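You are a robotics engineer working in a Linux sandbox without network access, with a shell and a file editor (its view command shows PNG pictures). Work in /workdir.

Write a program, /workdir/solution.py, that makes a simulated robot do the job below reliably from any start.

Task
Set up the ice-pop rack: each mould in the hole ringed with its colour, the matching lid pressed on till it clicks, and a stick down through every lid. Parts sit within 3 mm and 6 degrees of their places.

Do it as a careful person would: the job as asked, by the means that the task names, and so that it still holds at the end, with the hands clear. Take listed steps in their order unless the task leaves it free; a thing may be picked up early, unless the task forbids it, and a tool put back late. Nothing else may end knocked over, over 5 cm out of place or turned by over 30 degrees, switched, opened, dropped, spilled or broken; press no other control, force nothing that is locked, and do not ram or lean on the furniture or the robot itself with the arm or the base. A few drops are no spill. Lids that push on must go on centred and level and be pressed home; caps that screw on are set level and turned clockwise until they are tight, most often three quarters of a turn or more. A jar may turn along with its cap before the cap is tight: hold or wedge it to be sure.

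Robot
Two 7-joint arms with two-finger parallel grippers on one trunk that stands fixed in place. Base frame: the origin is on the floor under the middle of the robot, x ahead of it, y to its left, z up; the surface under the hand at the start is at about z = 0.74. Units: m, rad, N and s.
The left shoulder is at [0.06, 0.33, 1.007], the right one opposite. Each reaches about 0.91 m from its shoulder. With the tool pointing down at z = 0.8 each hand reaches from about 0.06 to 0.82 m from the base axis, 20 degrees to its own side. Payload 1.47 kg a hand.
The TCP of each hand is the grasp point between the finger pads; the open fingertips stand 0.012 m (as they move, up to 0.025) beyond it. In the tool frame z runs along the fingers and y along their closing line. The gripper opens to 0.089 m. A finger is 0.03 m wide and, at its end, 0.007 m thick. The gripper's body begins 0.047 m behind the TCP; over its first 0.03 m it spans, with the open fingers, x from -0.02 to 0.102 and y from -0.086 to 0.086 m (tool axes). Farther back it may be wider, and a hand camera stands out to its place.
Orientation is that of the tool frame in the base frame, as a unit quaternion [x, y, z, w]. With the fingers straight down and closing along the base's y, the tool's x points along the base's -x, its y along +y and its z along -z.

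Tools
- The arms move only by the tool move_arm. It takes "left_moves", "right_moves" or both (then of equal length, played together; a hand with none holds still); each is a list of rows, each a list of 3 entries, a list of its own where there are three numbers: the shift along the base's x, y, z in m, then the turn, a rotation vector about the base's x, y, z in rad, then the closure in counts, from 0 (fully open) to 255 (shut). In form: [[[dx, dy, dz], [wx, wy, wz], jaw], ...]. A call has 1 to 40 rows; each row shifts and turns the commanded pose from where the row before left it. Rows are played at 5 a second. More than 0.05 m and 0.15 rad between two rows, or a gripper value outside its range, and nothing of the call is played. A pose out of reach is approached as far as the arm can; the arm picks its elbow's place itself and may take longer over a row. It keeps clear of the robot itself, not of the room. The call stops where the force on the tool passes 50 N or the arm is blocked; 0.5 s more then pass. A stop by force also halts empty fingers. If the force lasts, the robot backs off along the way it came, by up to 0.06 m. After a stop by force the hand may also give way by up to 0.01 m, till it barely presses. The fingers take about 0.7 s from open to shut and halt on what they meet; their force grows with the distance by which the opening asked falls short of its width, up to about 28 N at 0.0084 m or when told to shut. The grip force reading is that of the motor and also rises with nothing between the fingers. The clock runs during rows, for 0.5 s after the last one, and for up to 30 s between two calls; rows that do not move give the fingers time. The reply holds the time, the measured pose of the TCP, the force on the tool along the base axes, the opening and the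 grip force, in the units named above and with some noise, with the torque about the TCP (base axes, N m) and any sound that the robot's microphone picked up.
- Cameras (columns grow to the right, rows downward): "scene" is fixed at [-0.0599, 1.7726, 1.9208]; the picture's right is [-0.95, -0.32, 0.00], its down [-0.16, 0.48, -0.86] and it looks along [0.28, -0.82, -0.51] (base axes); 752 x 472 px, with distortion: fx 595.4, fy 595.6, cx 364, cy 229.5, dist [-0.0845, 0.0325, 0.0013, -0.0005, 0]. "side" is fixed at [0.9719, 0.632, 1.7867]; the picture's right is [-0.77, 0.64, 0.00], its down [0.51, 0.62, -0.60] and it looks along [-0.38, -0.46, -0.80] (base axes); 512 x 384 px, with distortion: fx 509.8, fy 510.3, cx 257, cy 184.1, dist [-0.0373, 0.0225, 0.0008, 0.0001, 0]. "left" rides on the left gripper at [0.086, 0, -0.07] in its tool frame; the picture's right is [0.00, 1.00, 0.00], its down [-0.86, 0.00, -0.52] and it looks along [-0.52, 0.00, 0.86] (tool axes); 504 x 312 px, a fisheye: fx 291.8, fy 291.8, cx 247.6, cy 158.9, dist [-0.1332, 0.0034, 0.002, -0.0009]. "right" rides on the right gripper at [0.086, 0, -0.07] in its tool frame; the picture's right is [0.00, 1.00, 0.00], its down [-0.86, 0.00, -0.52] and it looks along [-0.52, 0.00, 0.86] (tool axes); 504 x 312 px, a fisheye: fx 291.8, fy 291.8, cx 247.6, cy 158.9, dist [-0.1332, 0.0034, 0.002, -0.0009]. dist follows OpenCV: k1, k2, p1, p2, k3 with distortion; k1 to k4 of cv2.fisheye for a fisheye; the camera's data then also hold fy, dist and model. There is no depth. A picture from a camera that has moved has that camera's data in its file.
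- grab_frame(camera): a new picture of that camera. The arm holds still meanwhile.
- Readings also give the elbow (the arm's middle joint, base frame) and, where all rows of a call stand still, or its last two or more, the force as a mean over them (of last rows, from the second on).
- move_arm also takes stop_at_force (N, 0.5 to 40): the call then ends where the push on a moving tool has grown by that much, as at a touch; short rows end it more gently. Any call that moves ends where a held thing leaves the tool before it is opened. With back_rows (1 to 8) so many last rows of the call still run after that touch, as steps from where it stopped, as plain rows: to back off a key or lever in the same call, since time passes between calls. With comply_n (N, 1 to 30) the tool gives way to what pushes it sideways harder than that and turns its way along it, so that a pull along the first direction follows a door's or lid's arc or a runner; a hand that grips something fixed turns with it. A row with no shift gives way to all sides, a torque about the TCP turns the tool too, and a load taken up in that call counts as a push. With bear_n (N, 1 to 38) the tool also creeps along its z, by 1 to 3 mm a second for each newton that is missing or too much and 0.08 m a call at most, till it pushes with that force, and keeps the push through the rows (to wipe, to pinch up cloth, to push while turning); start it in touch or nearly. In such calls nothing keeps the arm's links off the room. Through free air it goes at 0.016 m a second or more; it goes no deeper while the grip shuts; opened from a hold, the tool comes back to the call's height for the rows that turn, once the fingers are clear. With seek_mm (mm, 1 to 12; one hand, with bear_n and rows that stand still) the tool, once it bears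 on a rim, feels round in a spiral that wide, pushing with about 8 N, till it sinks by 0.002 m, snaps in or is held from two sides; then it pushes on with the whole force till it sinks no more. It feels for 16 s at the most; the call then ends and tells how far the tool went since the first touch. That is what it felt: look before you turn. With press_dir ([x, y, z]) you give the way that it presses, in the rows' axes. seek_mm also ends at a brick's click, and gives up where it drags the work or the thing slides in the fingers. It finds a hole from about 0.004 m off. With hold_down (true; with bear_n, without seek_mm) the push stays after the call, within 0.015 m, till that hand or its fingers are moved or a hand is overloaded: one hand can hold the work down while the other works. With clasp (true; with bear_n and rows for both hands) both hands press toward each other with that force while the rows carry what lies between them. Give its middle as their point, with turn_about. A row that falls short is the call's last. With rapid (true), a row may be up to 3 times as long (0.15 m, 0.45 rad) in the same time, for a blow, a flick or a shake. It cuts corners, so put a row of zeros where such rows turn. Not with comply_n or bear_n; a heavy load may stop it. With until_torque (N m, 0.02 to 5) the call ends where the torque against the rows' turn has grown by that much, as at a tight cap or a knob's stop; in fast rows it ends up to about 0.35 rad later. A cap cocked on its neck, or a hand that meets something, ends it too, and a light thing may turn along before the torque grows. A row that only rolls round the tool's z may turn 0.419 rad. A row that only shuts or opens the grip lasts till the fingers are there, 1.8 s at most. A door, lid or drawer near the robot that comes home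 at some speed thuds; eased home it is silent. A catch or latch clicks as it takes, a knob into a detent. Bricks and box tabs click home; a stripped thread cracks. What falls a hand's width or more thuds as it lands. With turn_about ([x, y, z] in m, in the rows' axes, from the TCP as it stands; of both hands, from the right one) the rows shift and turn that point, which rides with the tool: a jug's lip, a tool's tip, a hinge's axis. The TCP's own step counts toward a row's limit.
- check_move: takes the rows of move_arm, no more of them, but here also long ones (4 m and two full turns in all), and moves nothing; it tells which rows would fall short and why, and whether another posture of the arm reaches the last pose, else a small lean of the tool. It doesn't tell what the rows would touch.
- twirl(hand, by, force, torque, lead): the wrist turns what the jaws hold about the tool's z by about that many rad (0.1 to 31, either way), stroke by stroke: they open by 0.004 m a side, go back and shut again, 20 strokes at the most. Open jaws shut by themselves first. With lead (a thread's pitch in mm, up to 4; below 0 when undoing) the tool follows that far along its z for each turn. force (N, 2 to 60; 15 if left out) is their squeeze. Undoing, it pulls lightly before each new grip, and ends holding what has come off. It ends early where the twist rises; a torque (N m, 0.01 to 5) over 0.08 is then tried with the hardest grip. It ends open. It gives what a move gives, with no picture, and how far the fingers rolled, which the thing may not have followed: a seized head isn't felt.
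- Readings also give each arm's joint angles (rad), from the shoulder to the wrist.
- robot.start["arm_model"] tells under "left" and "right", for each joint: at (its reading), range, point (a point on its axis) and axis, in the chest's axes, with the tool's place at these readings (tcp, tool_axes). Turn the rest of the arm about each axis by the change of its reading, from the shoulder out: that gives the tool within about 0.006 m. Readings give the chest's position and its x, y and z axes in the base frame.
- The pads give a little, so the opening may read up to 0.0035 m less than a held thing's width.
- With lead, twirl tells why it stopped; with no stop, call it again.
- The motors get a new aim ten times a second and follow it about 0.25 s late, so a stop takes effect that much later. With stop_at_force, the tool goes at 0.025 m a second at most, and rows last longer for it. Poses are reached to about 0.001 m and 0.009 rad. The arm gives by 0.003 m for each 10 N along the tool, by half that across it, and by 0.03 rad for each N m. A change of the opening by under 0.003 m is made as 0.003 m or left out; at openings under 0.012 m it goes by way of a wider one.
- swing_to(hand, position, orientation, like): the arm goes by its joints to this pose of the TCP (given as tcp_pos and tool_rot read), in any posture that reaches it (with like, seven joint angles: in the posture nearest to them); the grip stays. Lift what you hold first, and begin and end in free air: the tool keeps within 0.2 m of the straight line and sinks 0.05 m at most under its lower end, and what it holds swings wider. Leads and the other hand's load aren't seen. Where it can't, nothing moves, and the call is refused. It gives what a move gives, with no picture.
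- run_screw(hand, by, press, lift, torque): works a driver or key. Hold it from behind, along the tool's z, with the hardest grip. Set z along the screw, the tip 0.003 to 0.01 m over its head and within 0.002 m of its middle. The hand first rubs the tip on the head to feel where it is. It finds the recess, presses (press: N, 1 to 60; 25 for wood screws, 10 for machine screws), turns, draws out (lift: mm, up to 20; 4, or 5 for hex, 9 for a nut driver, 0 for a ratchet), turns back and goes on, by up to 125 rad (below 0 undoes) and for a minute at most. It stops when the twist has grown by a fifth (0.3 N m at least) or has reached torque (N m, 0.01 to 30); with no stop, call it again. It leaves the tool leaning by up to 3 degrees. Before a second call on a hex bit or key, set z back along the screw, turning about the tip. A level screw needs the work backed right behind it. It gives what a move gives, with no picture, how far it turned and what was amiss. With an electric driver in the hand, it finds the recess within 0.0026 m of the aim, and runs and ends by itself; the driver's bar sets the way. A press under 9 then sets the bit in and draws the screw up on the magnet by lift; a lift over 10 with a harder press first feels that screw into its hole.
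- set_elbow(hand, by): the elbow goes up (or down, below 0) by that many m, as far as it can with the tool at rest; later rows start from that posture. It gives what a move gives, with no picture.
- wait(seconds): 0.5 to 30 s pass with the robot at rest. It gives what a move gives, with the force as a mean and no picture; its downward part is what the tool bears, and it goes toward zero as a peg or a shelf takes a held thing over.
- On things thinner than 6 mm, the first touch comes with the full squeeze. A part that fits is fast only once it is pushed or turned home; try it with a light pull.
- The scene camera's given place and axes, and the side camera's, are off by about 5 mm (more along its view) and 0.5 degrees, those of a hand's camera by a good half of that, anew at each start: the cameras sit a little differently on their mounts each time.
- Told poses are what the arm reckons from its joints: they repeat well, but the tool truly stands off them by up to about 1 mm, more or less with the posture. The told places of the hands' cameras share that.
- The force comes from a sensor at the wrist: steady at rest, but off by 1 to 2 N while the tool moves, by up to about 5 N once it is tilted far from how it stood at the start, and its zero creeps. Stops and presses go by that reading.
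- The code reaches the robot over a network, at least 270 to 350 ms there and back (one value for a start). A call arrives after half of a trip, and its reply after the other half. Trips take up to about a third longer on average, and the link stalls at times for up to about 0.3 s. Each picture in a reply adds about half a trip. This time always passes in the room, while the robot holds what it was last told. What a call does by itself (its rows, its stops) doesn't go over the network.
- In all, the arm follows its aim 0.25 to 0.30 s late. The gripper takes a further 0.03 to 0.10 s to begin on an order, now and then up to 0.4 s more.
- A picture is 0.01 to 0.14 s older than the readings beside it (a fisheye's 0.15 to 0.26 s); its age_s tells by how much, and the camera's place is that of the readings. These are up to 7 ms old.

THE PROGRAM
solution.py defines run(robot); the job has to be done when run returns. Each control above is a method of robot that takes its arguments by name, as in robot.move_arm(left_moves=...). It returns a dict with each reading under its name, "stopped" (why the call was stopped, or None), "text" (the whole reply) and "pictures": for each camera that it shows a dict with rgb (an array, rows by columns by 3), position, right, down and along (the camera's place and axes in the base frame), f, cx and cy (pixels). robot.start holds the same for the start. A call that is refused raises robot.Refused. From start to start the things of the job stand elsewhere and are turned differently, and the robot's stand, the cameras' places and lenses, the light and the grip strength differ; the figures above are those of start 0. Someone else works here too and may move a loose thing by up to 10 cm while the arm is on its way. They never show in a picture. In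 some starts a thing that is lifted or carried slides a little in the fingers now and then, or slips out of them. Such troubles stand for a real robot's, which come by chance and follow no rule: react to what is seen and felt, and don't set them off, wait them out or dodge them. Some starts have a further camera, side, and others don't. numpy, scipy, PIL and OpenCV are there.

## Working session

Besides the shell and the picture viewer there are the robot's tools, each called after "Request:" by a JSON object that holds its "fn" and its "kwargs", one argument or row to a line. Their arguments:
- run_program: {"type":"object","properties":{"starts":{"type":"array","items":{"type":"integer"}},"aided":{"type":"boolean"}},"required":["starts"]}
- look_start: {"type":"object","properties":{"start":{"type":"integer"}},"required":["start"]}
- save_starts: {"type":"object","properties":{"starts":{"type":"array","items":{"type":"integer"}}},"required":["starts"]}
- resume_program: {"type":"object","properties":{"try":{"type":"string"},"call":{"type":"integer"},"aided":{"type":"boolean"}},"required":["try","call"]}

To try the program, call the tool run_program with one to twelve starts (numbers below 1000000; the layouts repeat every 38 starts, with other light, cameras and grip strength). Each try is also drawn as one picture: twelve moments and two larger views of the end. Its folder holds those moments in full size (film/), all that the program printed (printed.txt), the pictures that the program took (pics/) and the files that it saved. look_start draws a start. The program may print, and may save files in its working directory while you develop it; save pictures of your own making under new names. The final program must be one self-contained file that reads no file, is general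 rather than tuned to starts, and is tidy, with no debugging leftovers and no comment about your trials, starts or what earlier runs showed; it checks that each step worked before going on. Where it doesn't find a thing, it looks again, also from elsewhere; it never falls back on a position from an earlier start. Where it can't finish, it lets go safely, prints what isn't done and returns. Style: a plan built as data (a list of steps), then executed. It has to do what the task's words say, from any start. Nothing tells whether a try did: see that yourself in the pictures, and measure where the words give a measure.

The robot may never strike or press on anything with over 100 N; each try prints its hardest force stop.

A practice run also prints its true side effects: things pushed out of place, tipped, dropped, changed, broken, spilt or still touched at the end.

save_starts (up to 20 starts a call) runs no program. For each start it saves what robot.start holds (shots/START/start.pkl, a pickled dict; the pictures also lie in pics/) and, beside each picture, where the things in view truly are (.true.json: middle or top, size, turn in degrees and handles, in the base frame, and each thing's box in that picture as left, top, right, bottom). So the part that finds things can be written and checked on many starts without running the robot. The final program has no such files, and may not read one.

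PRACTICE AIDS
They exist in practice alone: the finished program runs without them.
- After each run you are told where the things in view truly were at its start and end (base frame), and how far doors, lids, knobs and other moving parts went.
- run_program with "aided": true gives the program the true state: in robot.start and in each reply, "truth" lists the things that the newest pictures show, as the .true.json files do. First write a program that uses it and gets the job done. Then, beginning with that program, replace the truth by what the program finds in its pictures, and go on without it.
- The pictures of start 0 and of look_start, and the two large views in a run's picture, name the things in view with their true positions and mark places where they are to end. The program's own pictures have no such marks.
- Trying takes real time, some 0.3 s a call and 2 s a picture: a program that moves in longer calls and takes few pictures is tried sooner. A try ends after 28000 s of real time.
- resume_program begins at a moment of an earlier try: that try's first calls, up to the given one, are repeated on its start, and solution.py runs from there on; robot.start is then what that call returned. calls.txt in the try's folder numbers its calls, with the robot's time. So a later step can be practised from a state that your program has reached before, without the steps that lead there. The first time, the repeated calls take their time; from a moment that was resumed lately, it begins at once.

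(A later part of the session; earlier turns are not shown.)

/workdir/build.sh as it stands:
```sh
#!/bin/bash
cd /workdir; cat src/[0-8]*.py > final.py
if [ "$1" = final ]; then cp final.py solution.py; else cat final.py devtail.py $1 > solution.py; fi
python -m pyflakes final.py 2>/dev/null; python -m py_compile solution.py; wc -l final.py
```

```bash
cd /workdir && ./build.sh && wc -l src/*.py final.py devtail.py && cat src/00_head.py src/10_geom.py src/15_arm.py
```

```text
1597 final.py
    20 src/00_head.py
   186 src/10_geom.py
   183 src/15_arm.py
   121 src/20_models.py
   106 src/30_view.py
   144 src/35_fit.py
   149 src/38_search.py
   158 src/50_scene.py
   183 src/60_plan.py
   347 src/70_job.py
  1597 final.py
    70 devtail.py
  3264 total
"""Sets up the ice-pop rack: moulds into their holes, lids pressed on, a stick through every lid.

Everything is found with the two hand cameras, by fitting solid models of the parts to the pictures.
"""
import contextlib
import functools
import itertools

import cv2
import numpy as np
from scipy import ndimage
from scipy.optimize import linear_sum_assignment
from scipy.spatial import ConvexHull
from scipy.spatial.transform import Rotation


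class Setback(Exception):
    """A step did not go as meant; the scene has to be looked at again."""


# ----------------------------------------------------------------- geometry

UP = np.array([0.0, 0.0, 1.0])


def rigid(turn=(0, 0, 0), shift=(0, 0, 0)):
    """A 4 x 4 pose from a rotation vector and a shift."""
    pose = np.eye(4)
    pose[:3, :3] = cv2.Rodrigues(np.array(turn, float))[0]
    pose[:3, 3] = shift
    return pose


def level(x, y, z, yaw=0.0):
    return rigid((0, 0, yaw), (x, y, z))


def shifted(pose, shift):
    return rigid(shift=shift) @ pose


def raised(pose, height):
    return shifted(pose, UP * height)


def twisted(pose, twist, centre):
    """The pose turned about the centre by twist[:3], then shifted by twist[3:]."""
    return rigid(twist[:3], centre + twist[3:]) @ shifted(pose, -centre)


def inverse(pose):
    back = np.eye(4)
    back[:3, :3] = pose[:3, :3].T
    back[:3, 3] = -pose[:3, 3] @ pose[:3, :3]
    return back


def carry(pose, points):
    return np.asarray(points, float) @ pose[:3, :3].T + pose[:3, 3]


def turn_of(matrix):
    return Rotation.from_matrix(matrix[:3, :3]).as_rotvec()


def yaw_of(pose):
    return np.arctan2(pose[1, 0], pose[0, 0])


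def lean_of(pose):
    return np.arccos(np.clip(pose[2, 2], -1, 1))


def wrap(angle, period=2 * np.pi):
    return (angle + period / 2) % period - period / 2


def norm(vectors):
    return np.linalg.norm(vectors, axis=-1)


def dot(a, b):
    return np.sum(a * b, axis=-1)


def unit(vectors):
    return vectors / (norm(vectors)[..., None] + 1e-12)


def box(xs, ys, zs):
    return np.array(list(itertools.product(xs, ys, zs)), float)


class Shape:
    """A solid made of turned profiles and convex blocks, with its sharp edges (built in mm)."""

    def __init__(self, contour_only=False):
        self.contour_only = contour_only
        self.bands = np.zeros((0, 4))
        self.blocks = []
        self.points = np.zeros((0, 3))
        self.tangents = np.zeros((0, 3))
        self.corners = np.zeros((0, 3))

    def middle(self):
        return (self.corners.min(0) + self.corners.max(0)) / 2

    def radius(self):
        return norm(self.corners - self.middle).max()

    def lathe(self, profile):
        profile = np.array(profile, float) / 1000
        self.bands = np.vstack([self.bands, np.hstack([profile[:-1], profile[1:]])])
        angles = np.linspace(0, 2 * np.pi, 16, endpoint=False)
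        for r, z in profile:
            ring = np.c_[r * np.cos(angles), r * np.sin(angles), np.full(16, z)]
            self.corners = np.vstack([self.corners, ring])
        return self

    def block(self, corners):
        corners = np.array(corners, float) / 1000
        self.blocks.append(np.unique(ConvexHull(corners).equations.round(7), axis=0))
        self.corners = np.vstack([self.corners, corners])
        return self

    def circle(self, r, z, centre=(0, 0), count=48):
        angles = np.linspace(0, 2 * np.pi, count, endpoint=False)
        cos, sin = np.cos(angles), np.sin(angles)
        points = np.c_[centre[0] + r * cos, centre[1] + r * sin, np.full(count, z)]
        return self._edges(points, np.c_[-sin, cos, 0 * cos])

    def line(self, a, b, count):
        a, b = np.array(a, float), np.array(b, float)
        parts = (np.arange(count) + 1.0) / (count + 1)
        return self._edges(a + parts[:, None] * (b - a), np.tile(unit(b - a), (count, 1)))

    def rectangle(self, xs, ys, z, counts):
        for y in ys:
            self.line((xs[0], y, z), (xs[1], y, z), counts[0])
        for x in xs:
            self.line((x, ys[0], z), (x, ys[1], z), counts[1])
        return self

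    def _edges(self, points, tangents):
        self.points = np.vstack([self.points, points / 1000])
        self.tangents = np.vstack([self.tangents, tangents])
        return self

    def outline(self, eye):
        """The sharp edges, and the lines where the turned walls curve out of the eye's sight."""
        points, tangents = [self.points], [self.tangents]
        far, bearing = np.hypot(eye[0], eye[1]), np.arctan2(eye[1], eye[0])
        for r0, z0, r1, z1 in self.bands[self.bands[:, 3] - self.bands[:, 1] > 0.008]:
            cos = (r0 + (r1 - r0) / (z1 - z0) * (eye[2] - z0)) / (far + 1e-9)
            if abs(cos) < 0.95:
                parts = np.linspace(0.1, 0.9, int((z1 - z0) / 0.004) + 2)[:, None]
                for angle in bearing + np.arccos(cos) * np.array([-1, 1]):
                    a = np.array([r0 * np.cos(angle), r0 * np.sin(angle), z0])
                    b = np.array([r1 * np.cos(angle), r1 * np.sin(angle), z1])
                    points.append(a + parts * (b - a))
                    tangents.append(np.tile(unit(b - a), (len(parts), 1)))
        return np.vstack(points), np.vstack(tangents)

    def hit(self, eye, rays):
        """How far along each ray the solid is first met, in ray lengths (inf for a miss)."""
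        first = np.full(len(rays), np.inf)
        to_middle = self.middle - eye
        near = (rays @ to_middle) ** 2 > (to_middle @ to_middle - self.radius ** 2) * dot(rays, rays)
        if not near.any():
            return first
        rays, found = rays[near], first[near]
        with np.errstate(all="ignore"):
            for r0, z0, r1, z1 in self.bands:
                if z0 == z1:
                    t = (z0 - eye[2]) / rays[:, 2]
                    r = norm(eye[:2] + t[:, None] * rays[:, :2])
                    found = np.where((t > 0) & ((r - r0) * (r - r1) <= 0), np.minimum(found, t), found)
                    continue
                slope = (r1 - r0) / (z1 - z0)
                r_eye, r_ray = r0 + slope * (eye[2] - z0), slope * rays[:, 2]
                a = rays[:, 0] ** 2 + rays[:, 1] ** 2 - r_ray ** 2
                b = rays[:, :2] @ eye[:2] - r_eye * r_ray
                root = np.sqrt(b * b - a * (eye[:2] @ eye[:2] - r_eye ** 2))
                for t in ((-b - root) / a, (-b + root) / a):
                    z = eye[2] + t * rays[:, 2]
                    found = np.where((t > 0) & ((z - z0) * (z - z1) <= 0), np.minimum(found, t), found)
            for planes in self.blocks:
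                speed = rays @ planes[:, :3].T + 1e-15
                t = -(planes[:, :3] @ eye + planes[:, 3]) / speed
                enter = np.where(speed < 0, t, -np.inf).max(1)
                leave = np.where(speed > 0, t, np.inf).min(1)
                found = np.where((enter > 0) & (enter < leave), np.minimum(found, enter), found)
        first[near] = found
        return first


def first_hit(solids, eye, rays):
    """The nearest of several (shape, pose) pairs along each ray from the eye."""
    first = np.full(len(rays), np.inf)
    for shape, pose in solids:
        first = np.minimum(first, shape.hit((eye - pose[:3, 3]) @ pose[:3, :3], rays @ pose[:3, :3]))
    return first


# ----------------------------------------------------------------- arms

UPPER_ARM, FOREARM, FOREARM_BEND = 0.2977, 0.3512, np.radians(12.75)
WRIST_OFFSET, TOOL_LENGTH = 0.076, 0.2465
MAX_STRETCH = 0.640
ROLL_RANGE = np.radians([35, 325])
OPENINGS = [0.0, 0.004, 0.026, 0.051, 0.061, 0.068, 0.0888]
JAW_COUNTS = [255, 245, 180, 110, 80, 60, 0]
TIP_LENGTHS = [0.025, 0.025, 0.025, 0.0227, 0.0211, 0.0196, 0.0125]
OPEN, SHUT = OPENINGS[-1], OPENINGS[0]


def tip_length(opening):
    """How far the fingertips stand beyond the TCP."""
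    return np.interp(opening, OPENINGS, TIP_LENGTHS)


def tool_pose(point, yaw, tilt=0.0):
    """The tool pointing down; a positive tilt swings the fingers away from the camera's side."""
    return level(*point, yaw) @ rigid((0, np.pi - tilt, 0))


def lean_and_yaw(pose):
    """Splits a tool's orientation into a yaw about the vertical and the lean that follows it."""
    axis = np.cross(-UP, pose[:3, 2])
    lean = unit(axis) * np.arctan2(norm(axis), -pose[2, 2])
    return lean, yaw_of(rigid(-lean) @ pose) + np.pi


class Arm:
    def __init__(self, robot, side):
        start = robot.start
        self.robot, self.side = robot, side
        self.sign = 1 if side == "left" else -1
        self.shoulder = np.add(start["chest position"], start["arm_model"][side]["point"][0])
        self.jaw, self.parked, self.heard, self.misses = OPEN, False, "", []
        self.load, self.hold, self.grasp = None, None, 0.0
        self.read(start)
        self.mount = inverse(self.pose) @ camera_pose(start["pictures"][side])
        self.gains = colour_gains(start["pictures"][side])

    def read(self, reply):
        side = self.side
        self.pose = rigid(Rotation.from_quat(reply[side + "_tool_rot"]).as_rotvec(), reply[side + "_tcp_pos"])
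        self.opening = reply[side + "_gripper_width"]
        self.force = np.array(reply.get(side + "_mean force", reply[side + "_force"]))
        self.roll = np.pi + self.sign * reply[side + "_joint angles"][6]
        self.elbow = np.array(reply[side + "_elbow"])
        self.heard += str(reply.get("heard", ""))
        if self.load:
            self.load.pose = self.pose @ self.hold

    def posture(self, poses):
        """With the elbow up: the stretch from shoulder to wrist, the last joint's roll, the elbow's place,
        and whether the wrist bends the usual way."""
        along = poses[..., :3, 2]
        flange = forearm = poses[..., :3, 3] - TOOL_LENGTH * along - self.shoulder
        for _ in range(3):
            out = unit(forearm - dot(forearm, along)[..., None] * along)
            wrist = flange - WRIST_OFFSET * out
            stretch, way = norm(wrist), unit(wrist)
            up = unit(UP - way[..., 2:] * way)
            cos = (FOREARM ** 2 + stretch ** 2 - UPPER_ARM ** 2) / (2 * FOREARM * stretch)
            drop = np.arccos(np.clip(cos, -1, 1))[..., None]
            forearm = way * np.cos(drop + FOREARM_BEND) - up * np.sin(drop + FOREARM_BEND)
        roll = np.arctan2(dot(out, -poses[..., :3, 1]), dot(out, -poses[..., :3, 0])) % (2 * np.pi)
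        elbow = self.shoulder + wrist - FOREARM * (way * np.cos(drop) - up * np.sin(drop))
        bend = along - dot(along, forearm)[..., None] * forearm
        return stretch, roll, elbow, (norm(bend) > 0.25) & (bend[..., 2] < 0.1 * norm(bend))

    def reaches(self, poses):
        stretch, roll, _, usual = self.posture(poses)
        return usual & (stretch < MAX_STRETCH) & (stretch > 0.27) & (roll > ROLL_RANGE[0]) & (roll < ROLL_RANGE[1])

    def bearing(self, point):
        return np.arctan2(point[1] - self.shoulder[1], point[0] - self.shoulder[0])

    def drawn_in(self, pose):
        """The pose, moved level toward the shoulder as far as it takes to be within reach."""
        for _ in range(4):
            excess = self.posture(pose)[0] - MAX_STRETCH
            if excess > 0:
                pose = shifted(pose, excess * unit((self.shoulder - pose[:3, 3]) * (1, 1, 0)))
        return pose

    def path(self, waypoints, stride=0.04):
        """Poses a row apart through the waypoints, turning the way that the last joint allows."""
        def coordinates(pose, roll):
            lean, yaw = lean_and_yaw(pose)
            return np.r_[pose[:3, 3], lean, roll + wrap(yaw - self.bearing(pose[:3, 3]) - roll)]

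        poses, here = [], coordinates(self.pose, self.roll)
        for waypoint in waypoints:
            there = coordinates(waypoint, self.posture(waypoint)[1])
            swing = self.bearing(there) - self.bearing(here) + there[6] - here[6]
            turn = np.hypot(swing, norm(there[3:6] - here[3:6]))
            count = int(max(norm(there[:3] - here[:3]) / stride, turn / 0.12)) + 1
            for part in np.arange(1, count + 1) / count:
                c = here + part * (there - here)
                pose = tool_pose(c[:3], c[6] + self.bearing(c))
                pose[:3, :3] = rigid(c[3:6])[:3, :3] @ pose[:3, :3]
                poses.append(self.drawn_in(pose))
            here = there
        return poses

    def call(self, tool, **arguments):
        """Uses one of the robot's tools and reads the reply; tells why the call was stopped, if it was."""
        try:
            reply = getattr(self.robot, tool)(**arguments)
        except self.robot.Refused as refusal:
            raise Setback(f"{tool} was refused: {refusal}") from refusal
        self.read(reply)
        if self.load and self.opening < self.grasp / 2:
            lost, self.load = self.load, None
            lost.pose = None
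            raise Setback(f"the {lost} slipped out of the fingers")
        return reply["stopped"] or ""

    def play(self, poses, hold=1, **options):
        """Sends the poses as rows, and some rows that stand still."""
        counts = int(round(np.interp(self.jaw, OPENINGS, JAW_COUNTS)))
        rows = []
        for a, b in zip([self.pose] + poses, poses):
            shift, turn = b[:3, 3] - a[:3, 3], turn_of(b @ inverse(a))
            count = int(max(norm(shift) / 0.049, norm(turn) / 0.147)) + 1
            rows += [[(shift / count).tolist(), (turn / count).tolist(), counts]] * count
        rows += [[[0, 0, 0], [0, 0, 0], counts]] * hold
        for first in range(0, len(rows), 40):
            stopped = self.call("move_arm", **{self.side + "_moves": rows[first:first + 40]}, **options)
            if stopped:
                return stopped
        return ""

    def is_at(self, pose, tolerance):
        return norm((pose - self.pose)[:3, 3]) < tolerance and norm(turn_of(pose @ inverse(self.pose))) < 15 * tolerance

    def go(self, *waypoints, stride=0.04):
        """Goes through the waypoints, and makes sure that it has come to the last."""
        end = self.drawn_in(waypoints[-1])
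        for _ in range(3):
            if self.is_at(end, 0.002):
                return
            stopped = self.play(self.path(waypoints, stride), hold=2)
            if stopped and "left the tool" not in stopped:
                raise Setback(stopped)
            if not stopped:
                waypoints = waypoints[-1:]
        if not self.is_at(end, 0.006):
            raise Setback(f"the {self.side} arm does not get there")

    def raise_elbow(self):
        sag = self.posture(self.pose)[2][2] - self.elbow[2]
        if sag > 0.02:
            with contextlib.suppress(self.robot.Refused):
                self.read(self.robot.set_elbow(hand=self.side, by=float(sag + 0.01)))

    def settle(self, target):
        """Goes to a pose nearby and takes out what error is left."""
        self.go(target, stride=0.015)
        for _ in range(2):
            if not self.is_at(target, 0.0006):
                self.play([target], hold=2)

    def feel(self, target, force=4.0, stride=0.005):
        """Moves slowly toward the target and stops at a touch; gives the distance that is left."""
        stopped = self.play(self.path([target], stride), stop_at_force=force)
        if stopped and "force" not in stopped:
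            raise Setback(stopped)
        return norm((target - self.pose)[:3, 3])

    def set_jaw(self, opening):
        self.jaw = opening
        self.play([], hold=3)

    def press(self, force, **options):
        """Bears straight down with the force."""
        self.play([], hold=8, bear_n=force, press_dir=[0, 0, -1], **options)

    @property
    def clicked(self):
        return "snap" in self.heard or "click" in self.heard
```

```bash
cd /workdir && cat src/20_models.py src/60_plan.py
```

```text
# ----------------------------------------------------------------- the things of the job

TABLE = 0.74
RACK_HEIGHT = 0.06
HOLES = {"green": (0.08, 0.04), "yellow": (0.0, 0.04), "red": (-0.08, 0.04),
         "orange": (0.08, -0.04), "white": (0.0, -0.04), "purple": (-0.08, -0.04)}
SLOTS = (-0.034, 0.0, 0.034)
STICK_LENGTH = 0.114


def rack_shape():
    shape = Shape().block(box((-123, 123), (-92, 80), (0, 60)))
    for x, y in np.array(list(HOLES.values())) * 1000:
        shape.circle(31, 60, (x, y), 24).circle(22.3, 60, (x, y), 16)
        shape.rectangle((x - 22.1, x + 22.1), (y - 46.2, y - 33.6), 60, (3, 1))
    return shape


def mould_shape():
    shape = Shape().lathe([(0, 0), (16.8, 0), (22.1, 50), (26, 50), (26, 53), (23.3, 53), (23.3, 74),
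                           (21.7, 74), (21.7, 53), (15.8, 3), (0, 3)])
    for r, z in (16.8, 0), (26, 50), (26, 53), (23.3, 74), (21.7, 74):
        shape.circle(r, z, count=36)
    return shape


def lid_shape():
    shape = Shape().lathe([(24, 0), (26.5, 0), (26.5, 11), (26, 12), (17.7, 12), (17.7, 10), (24, 10), (24, 0)])
    shape.block(np.vstack([box((-19, 19), (-5.6, 5.6), (10, 12)), box((-9.6, 9.6), (-5.6, 5.6), (19,))]))
    shape.circle(26.5, 0).circle(26, 12).circle(17.7, 12, count=36)
    shape.rectangle((-9.6, 9.6), (-5.6, 5.6), 19, (5, 2)).rectangle((-7.6, 7.6), (-3.6, 3.6), 19, (3, 1))
    for y in -5.6, 5.6:
        shape.line((-17, y, 10), (17, y, 10), 8)
        for sign in -1, 1:
            shape.line((sign * 19, y, 12), (sign * 9.6, y, 19), 2)
    return shape


def stick_shape():
    angles = np.linspace(0, np.pi, 7)
    rim = [(5 * np.cos(a), 109 + 5 * np.sin(a)) for a in angles] + [(-5 * np.cos(a), 5 - 5 * np.sin(a)) for a in angles]
    shape = Shape(contour_only=True).block([(x, y, z) for x, z in rim for y in (-1, 1)])
    for (x0, z0), (x1, z1) in zip(rim, rim[1:] + rim[:1]):
        count = 1 if abs(z1 - z0) < 10 else 16
        for y in -1, 1:
            shape.line((x0, y, z0), (x1, y, z1), count)
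        shape.line((x0, -1, z0), (x0, 1, z0), 1)
    return shape


def stand_shape():
    shape = Shape().block(box((-68.7, 68.7), (-20.1, 20.1), (0, 9.3))).block(box((-51, 51), (-11, 11), (9.3, 44.4)))
    shape.rectangle((-68.7, 68.7), (-20.1, 20.1), 0, (12, 5)).rectangle((-68.7, 68.7), (-20.1, 20.1), 9.3, (12, 5))
    shape.rectangle((-51, 51), (-11, 11), 44.4, (10, 4))
    for x, y in itertools.product((-51, 51), (-11, 11)):
        shape.line((x, y, 9.3), (x, y, 44.4), 4)
    return shape


@functools.cache
def finger_shape(opening_mm):
    """Both fingers with their links, a little larger than they are."""
    shape, half, tip = Shape(), opening_mm / 2, tip_length(opening_mm / 1000) * 1000
    for sign in -1, 1:
        for width, thickness, front, back in (16, 8.5, 1, -45), (16, 15, -7, -45), (20, 45, -36, -80):
            shape.block(box((-width, width), (sign * (half - 0.5), sign * (half + thickness)), (tip + front, tip + back)))
    return shape


SHAPES = {"rack": rack_shape(), "mould": mould_shape(), "lid": lid_shape(), "stick": stick_shape(),
          "stand": stand_shape()}

# The angles between its axis and the vertical at which a part can lie on the table.
RESTS = {"mould": np.radians([0, 79.6, 180]), "lid": np.radians([0, 90, 180]), "stick": np.radians([90])}


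def rest_pose(kind, lean):
    """The part with its lowest point on the table and its middle over the origin, leaning about its y."""
    shape = SHAPES[kind]
    pose = rigid((0, lean, 0)) @ level(*-shape.middle, np.pi / 2 if kind == "stick" else 0)
    return shifted(pose, UP * (TABLE - carry(pose, shape.corners)[:, 2].min()))


def upended(shape, pose):
    return pose @ rigid((0, np.pi, 0), 2 * shape.middle * UP)


class Thing:
    def __init__(self, kind, colour, pose=None):
        self.kind, self.colour, self.pose = kind, colour, pose
        self.shape, self.tries = SHAPES[kind], 0

    def __str__(self):
        return f"{self.colour} {self.kind}"

    @property
    def middle(self):
        return carry(self.pose, self.shape.middle)

    @property
    def heights(self):
        """Its lowest and its highest point."""
        heights = carry(self.pose, self.shape.corners)[:, 2]
        return heights.min(), heights.max()

    def distance(self, points):
        """From the points to an upright cylinder or box that holds the thing and all that is under it."""
        corners = carry(self.pose, self.shape.corners)
        if self.kind in ("mould", "lid") and abs(self.pose[2, 2]) > 0.95:
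            radius = norm(corners[:, :2] - self.middle[:2]).max()
            sideways = norm(points[..., :2] - self.middle[:2]) - radius
        else:
            heading = self.pose[:2, 0] if abs(self.pose[2, 2]) > 0.95 else self.pose[:2, 2]
            axes = level(0, 0, 0, np.arctan2(heading[1], heading[0]))[:2, :2]
            flat, span = points[..., :2] @ axes, corners[:, :2] @ axes
            beyond = np.maximum(span.min(0) - flat, flat - span.max(0))
            sideways = norm(np.maximum(beyond, 0)) + np.minimum(beyond.max(-1), 0)
        above = points[..., 2] - corners[:, 2].max()
        return np.hypot(np.maximum(sideways, 0), np.maximum(above, 0)) + np.minimum(np.maximum(sideways, above), 0)


# ----------------------------------------------------------------- choosing hand and grip

FINGER_HALF_WIDTH = 0.015
MAX_LEAN = np.radians(64)
STOPOVER_COST = 3.0
IMPOSSIBLE = 1000.0


@functools.cache
def finger_points(opening):
    """Points on the outside of the fingers, in the tool frame."""
    half, tip = opening * 500, tip_length(opening) * 1000
    return np.vstack([box((-15, -7.5, 0, 7.5, 15), (-half - out, half + out), (tip - back,))
                      for out, back in ((0, 0), (7, 0), (14.5, 7), (0, 15), (15, 20), (0, 30), (17, 35))]) / 1000


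@functools.cache
def body_points(opening):
    """Points on the outside of the links, the palm, the camera and the wrist, in the tool frame."""
    half, tip = opening * 500, tip_length(opening) * 1000
    angles = np.linspace(0, 2 * np.pi, 12, endpoint=False)
    parts = [box((-20, 0, 20), np.linspace(-1, 1, 5) * (half + 30), (tip - 48,)),
             box((-22, 0, 22), np.linspace(-1, 1, 7) * min(half + 50, 86), (-47, -77)),
             box((45, 75, 102), (-30, 0, 30), (-47, -75, -100))]
    parts += [np.c_[52 * np.cos(angles), 60 * np.sin(angles), np.full(12, z)] for z in range(-90, -300, -40)]
    return np.vstack(parts) / 1000


def fingers_at(corner, tilt, opening):
    """The tilted tool, with the lower corner of its fingertips (their middle if level) at the given x and z."""
    pose = tool_pose((0, 0, 0), 0, tilt)
    lowest = carry(pose, (np.sign(tilt) * FINGER_HALF_WIDTH, 0, tip_length(opening)))
    return shifted(pose, (np.sign(tilt) * corner[0], 0, corner[1]) - lowest)


class Grip:
    """A way to hold a part: the tool's pose in its frame, and the opening of the fingers on it and round it."""

    def __init__(self, frame, corner, tilt, width, gap, cost=0.0, skims=False):
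        self.tool = frame @ fingers_at(corner, tilt, width)
        self.tilt, self.width, self.opening, self.cost, self.skims = tilt, width, width + 2 * gap, cost, skims


@functools.cache
def grips_for(kind):
    """Grips from either end, with the fingers tilted against the part's axis in steps."""
    upright, crosswise, grips = np.eye(4), level(0, 0, 0, np.pi / 2), []
    from_below = upended(SHAPES[kind], upright)
    for tilt in np.radians(np.arange(-90, 91, 9)):
        past_axis = np.interp(abs(tilt), np.radians([11, 27, 45, 63, 72]), [-0.015, -0.006, -0.001, 0.006, 0.009])
        if kind == "mould":
            grips += [Grip(upright, (past_axis, 0.056), tilt, 0.0466, 0.008),
                      Grip(from_below, (past_axis, 0.052), tilt, 0.038, 0.01)]
        elif kind == "lid":
            grips += [Grip(upright, (past_axis, 0.002), tilt, 0.0535, 0.007),
                      Grip(from_below, (past_axis, 0.006), tilt, 0.0535, 0.007)]
        else:
            grips += [Grip(upright, (past_axis, 0.092), tilt, 0.002, 0.008),
                      Grip(crosswise, (past_axis, 0.092), tilt, 0.01, 0.005, cost=1.5)]
            if abs(tilt) > 0.7:
                corner = np.array([0.0008, 0.105]) - 2 * FINGER_HALF_WIDTH * np.array([np.cos(tilt), np.sin(abs(tilt))])
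                grips += [Grip(crosswise, corner, tilt, 0.01, 0.005, cost=3.0, skims=True)]
    return grips


def lift_height(scene, part, pose):
    """How far the part, lying at the pose, has to rise to get clear of what stands round it."""
    ghost = Thing(part.kind, part.colour, pose)
    foot = np.r_[ghost.middle[:2], TABLE]
    tops = [other.heights[1] for other in scene.things(part)
            if other.distance(foot) < 0.07 and not other.kind == part.kind == "stick"]
    return max([0.02] + [top - ghost.heights[0] for top in tops]) + 0.012


def crowding(gaps):
    return (np.maximum(0.012 - gaps, 0) / 0.005) ** 2 + 10 * np.maximum(0.001 - gaps, 0) / 0.001


class Stop:
    """A pose of a part, with how awkward it is there for each arm, spin of the part and grip."""

    def __init__(self, scene, part, pose, spin=0.0, colour=None, cost=0.0):
        self.part, self.pose, self.colour, self.arms = part, pose, colour, scene.arms
        if part.kind == "stick":
            self.twins = np.array(spun(pose, 2) + spun(upended(part.shape, pose), 2))
        else:
            self.twins = np.array(spun(pose @ level(0, 0, 0, spin), 24))
        self.costs = cost + np.array([self.awkwardness(scene, arm) for arm in scene.arms])

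    def awkwardness(self, scene, arm):
        grips = grips_for(self.part.kind)
        tools = self.twins[:, None] @ np.array([grip.tool for grip in grips])
        fingers = np.array([finger_points(grip.opening) for grip in grips])
        lowest = np.einsum("sgj,gpj->sgp", tools[..., 2, :3], fingers).min(-1) + tools[..., 2, 3]
        able = (tools[..., 2, 2] < -np.cos(MAX_LEAN)) & (abs(tools[..., 2, 1]) < 0.2) & (lowest > TABLE - 0.001)
        lifted = rigid(shift=UP * lift_height(scene, self.part, self.pose))
        able[able] = arm.reaches(tools[able]) & arm.reaches(lifted @ tools[able])
        costs = np.full(able.shape, IMPOSSIBLE)
        if not able.any():
            return costs
        tools, bodies = tools[able], np.array([body_points(grip.opening) for grip in grips])
        hands = np.concatenate([fingers, bodies], axis=1)[np.nonzero(able)[1]]
        points = np.einsum("nij,npj->npi", tools[:, :3, :3], hands) + tools[:, None, :3, 3]
        gaps = [scene.room_at(points).min(1) - 0.004, points[:, fingers.shape[1]:, 2].min(1) - TABLE]
        gaps += [other.distance(points).min(1) for other in scene.things(self.part)
                 if other.distance(self.pose[:3, 3]) < 0.32]
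        stretch, roll = arm.posture(tools)[:2]
        off_centre, lean, camera_low = abs(roll - np.pi), np.arccos(-tools[:, 2, 2].clip(-1, 1)), tools[:, 2, 0] < 0
        misses = sum((norm(tools[:, :3, 3] - miss[:3, 3]) < 0.02) & (dot(tools[:, :3, :3], miss[:3, :3]).sum(-1) > 2.9)
                     for miss in arm.misses)
        costs[able] = (crowding(np.array(gaps)).sum(0) + (lean / 0.64) ** 2 * (1 + camera_low) + 3.0 * misses
                       + (np.maximum(off_centre - 1.9, 0) / 0.5) ** 2 + 0.1 * off_centre
                       + (np.maximum(stretch - 0.62, 0) / 0.015) ** 2)
        return costs


class Route:
    """The least awkward carry between two stops; if aligned, the part ends at the stop's yaw or half a turn off."""

    def __init__(self, start, end, aligned=False):
        grips = grips_for(start.part.kind)
        total = start.costs[:, :, None] + end.costs[:, None] + [grip.cost for grip in grips]
        if aligned:
            spins = np.arange(len(start.twins))
            total += IMPOSSIBLE * ((spins[:, None] - spins) % (len(spins) // 2) > 0)[..., None]
        arm, taken, placed, grip = np.unravel_index(total.argmin(), total.shape)
        self.cost, self.part, self.arm, self.grip = total.min(), start.part, start.arms[arm], grips[grip]
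        self.hold = inverse(start.twins[taken] @ self.grip.tool) @ start.pose
        self.start, self.goal, self.colour = start.pose, end.twins[placed] @ self.grip.tool @ self.hold, end.colour


def stopovers(scene, part):
    """Ways to lay the part down at the places with most room that both arms reach."""
    points = table_grid(CELL).reshape(-1, 3)
    points = points[points[:, 0] > 0.35]
    space = np.min([scene.room_at(points)] + [other.distance(points) for other in scene.things(part)], axis=0)
    farther = np.max([norm((points - arm.shoulder)[:, :2]) for arm in scene.arms], axis=0)
    merit = 3 * np.minimum(space, 0.1) - 0.5 * np.maximum(farther, 0.65) - 0.2 * abs(points[:, 0] - 0.48)
    merit[space < part.shape.radius + 0.008] = -np.inf
    poses = []
    while merit.max() > -np.inf and len(poses) < 60:
        spot = points[merit.argmax()]
        merit[norm(points - spot) < 0.09] = -np.inf
        for lean in RESTS[part.kind]:
            yaws = np.radians(np.arange(0, 360, 40)) if np.sin(lean) > 0.5 else [0.0]
            poses += [level(*spot[:2], 0, yaw) @ rest_pose(part.kind, lean) for yaw in yaws]
    return poses


def plan_carry(scene, part, colours):
    """The next carry on the easiest way, direct or by stopovers, to the part's place in one of the holes."""
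    spin = np.arctan2(part.pose[2, 1], part.pose[2, 0]) if abs(part.pose[2, 2]) < 0.99 else 0.0
    if part.kind == "stick":
        part.pose = part.pose @ level(0, 0, 0, wrap(spin, np.pi / 2))
    start = Stop(scene, part, part.pose, spin)
    ends = [Stop(scene, part, raised(scene.place_of(part.kind, colour), short), spin, colour, 100 * short)
            for colour in colours for short in ((0, 0.012) if part.kind == "stick" else (0,))]
    best = min((Route(start, end, part.kind == "lid") for end in ends), key=lambda route: route.cost)
    total = best.cost
    stops = [Stop(scene, part, pose) for pose in stopovers(scene, part)] if total > 2 * STOPOVER_COST else []
    if stops:
        to_go = np.array([min(Route(stop, end).cost for end in ends) for stop in stops]) + STOPOVER_COST
        between = np.array([[Route(a, b).cost for b in stops] for a in stops]) + STOPOVER_COST
        for _ in range(2):
            to_go = np.minimum(to_go, (between + to_go).min(1))
        for stop, rest in zip(stops, to_go):
            route = Route(start, stop)
            if route.cost + rest < total:
                best, total = route, route.cost + rest
    if total >= IMPOSSIBLE:
        raise Setback(f"no hand can bring the {part} to its place")
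    return best


def choose_stick(scene, sticks, colours, colour):
    """The stick for the lid of that colour when all are shared out with the least awkwardness."""
    starts = [Stop(scene, stick, stick.pose) for stick in sticks]
    ends = [Stop(scene, sticks[0], scene.place_of("stick", other)) for other in colours]
    costs = np.array([[Route(start, end).cost for start in starts] for end in ends])
    row = colours.index(colour)
    return sticks[dict(zip(*linear_sum_assignment(costs))).get(row, costs[row].argmin())]
```

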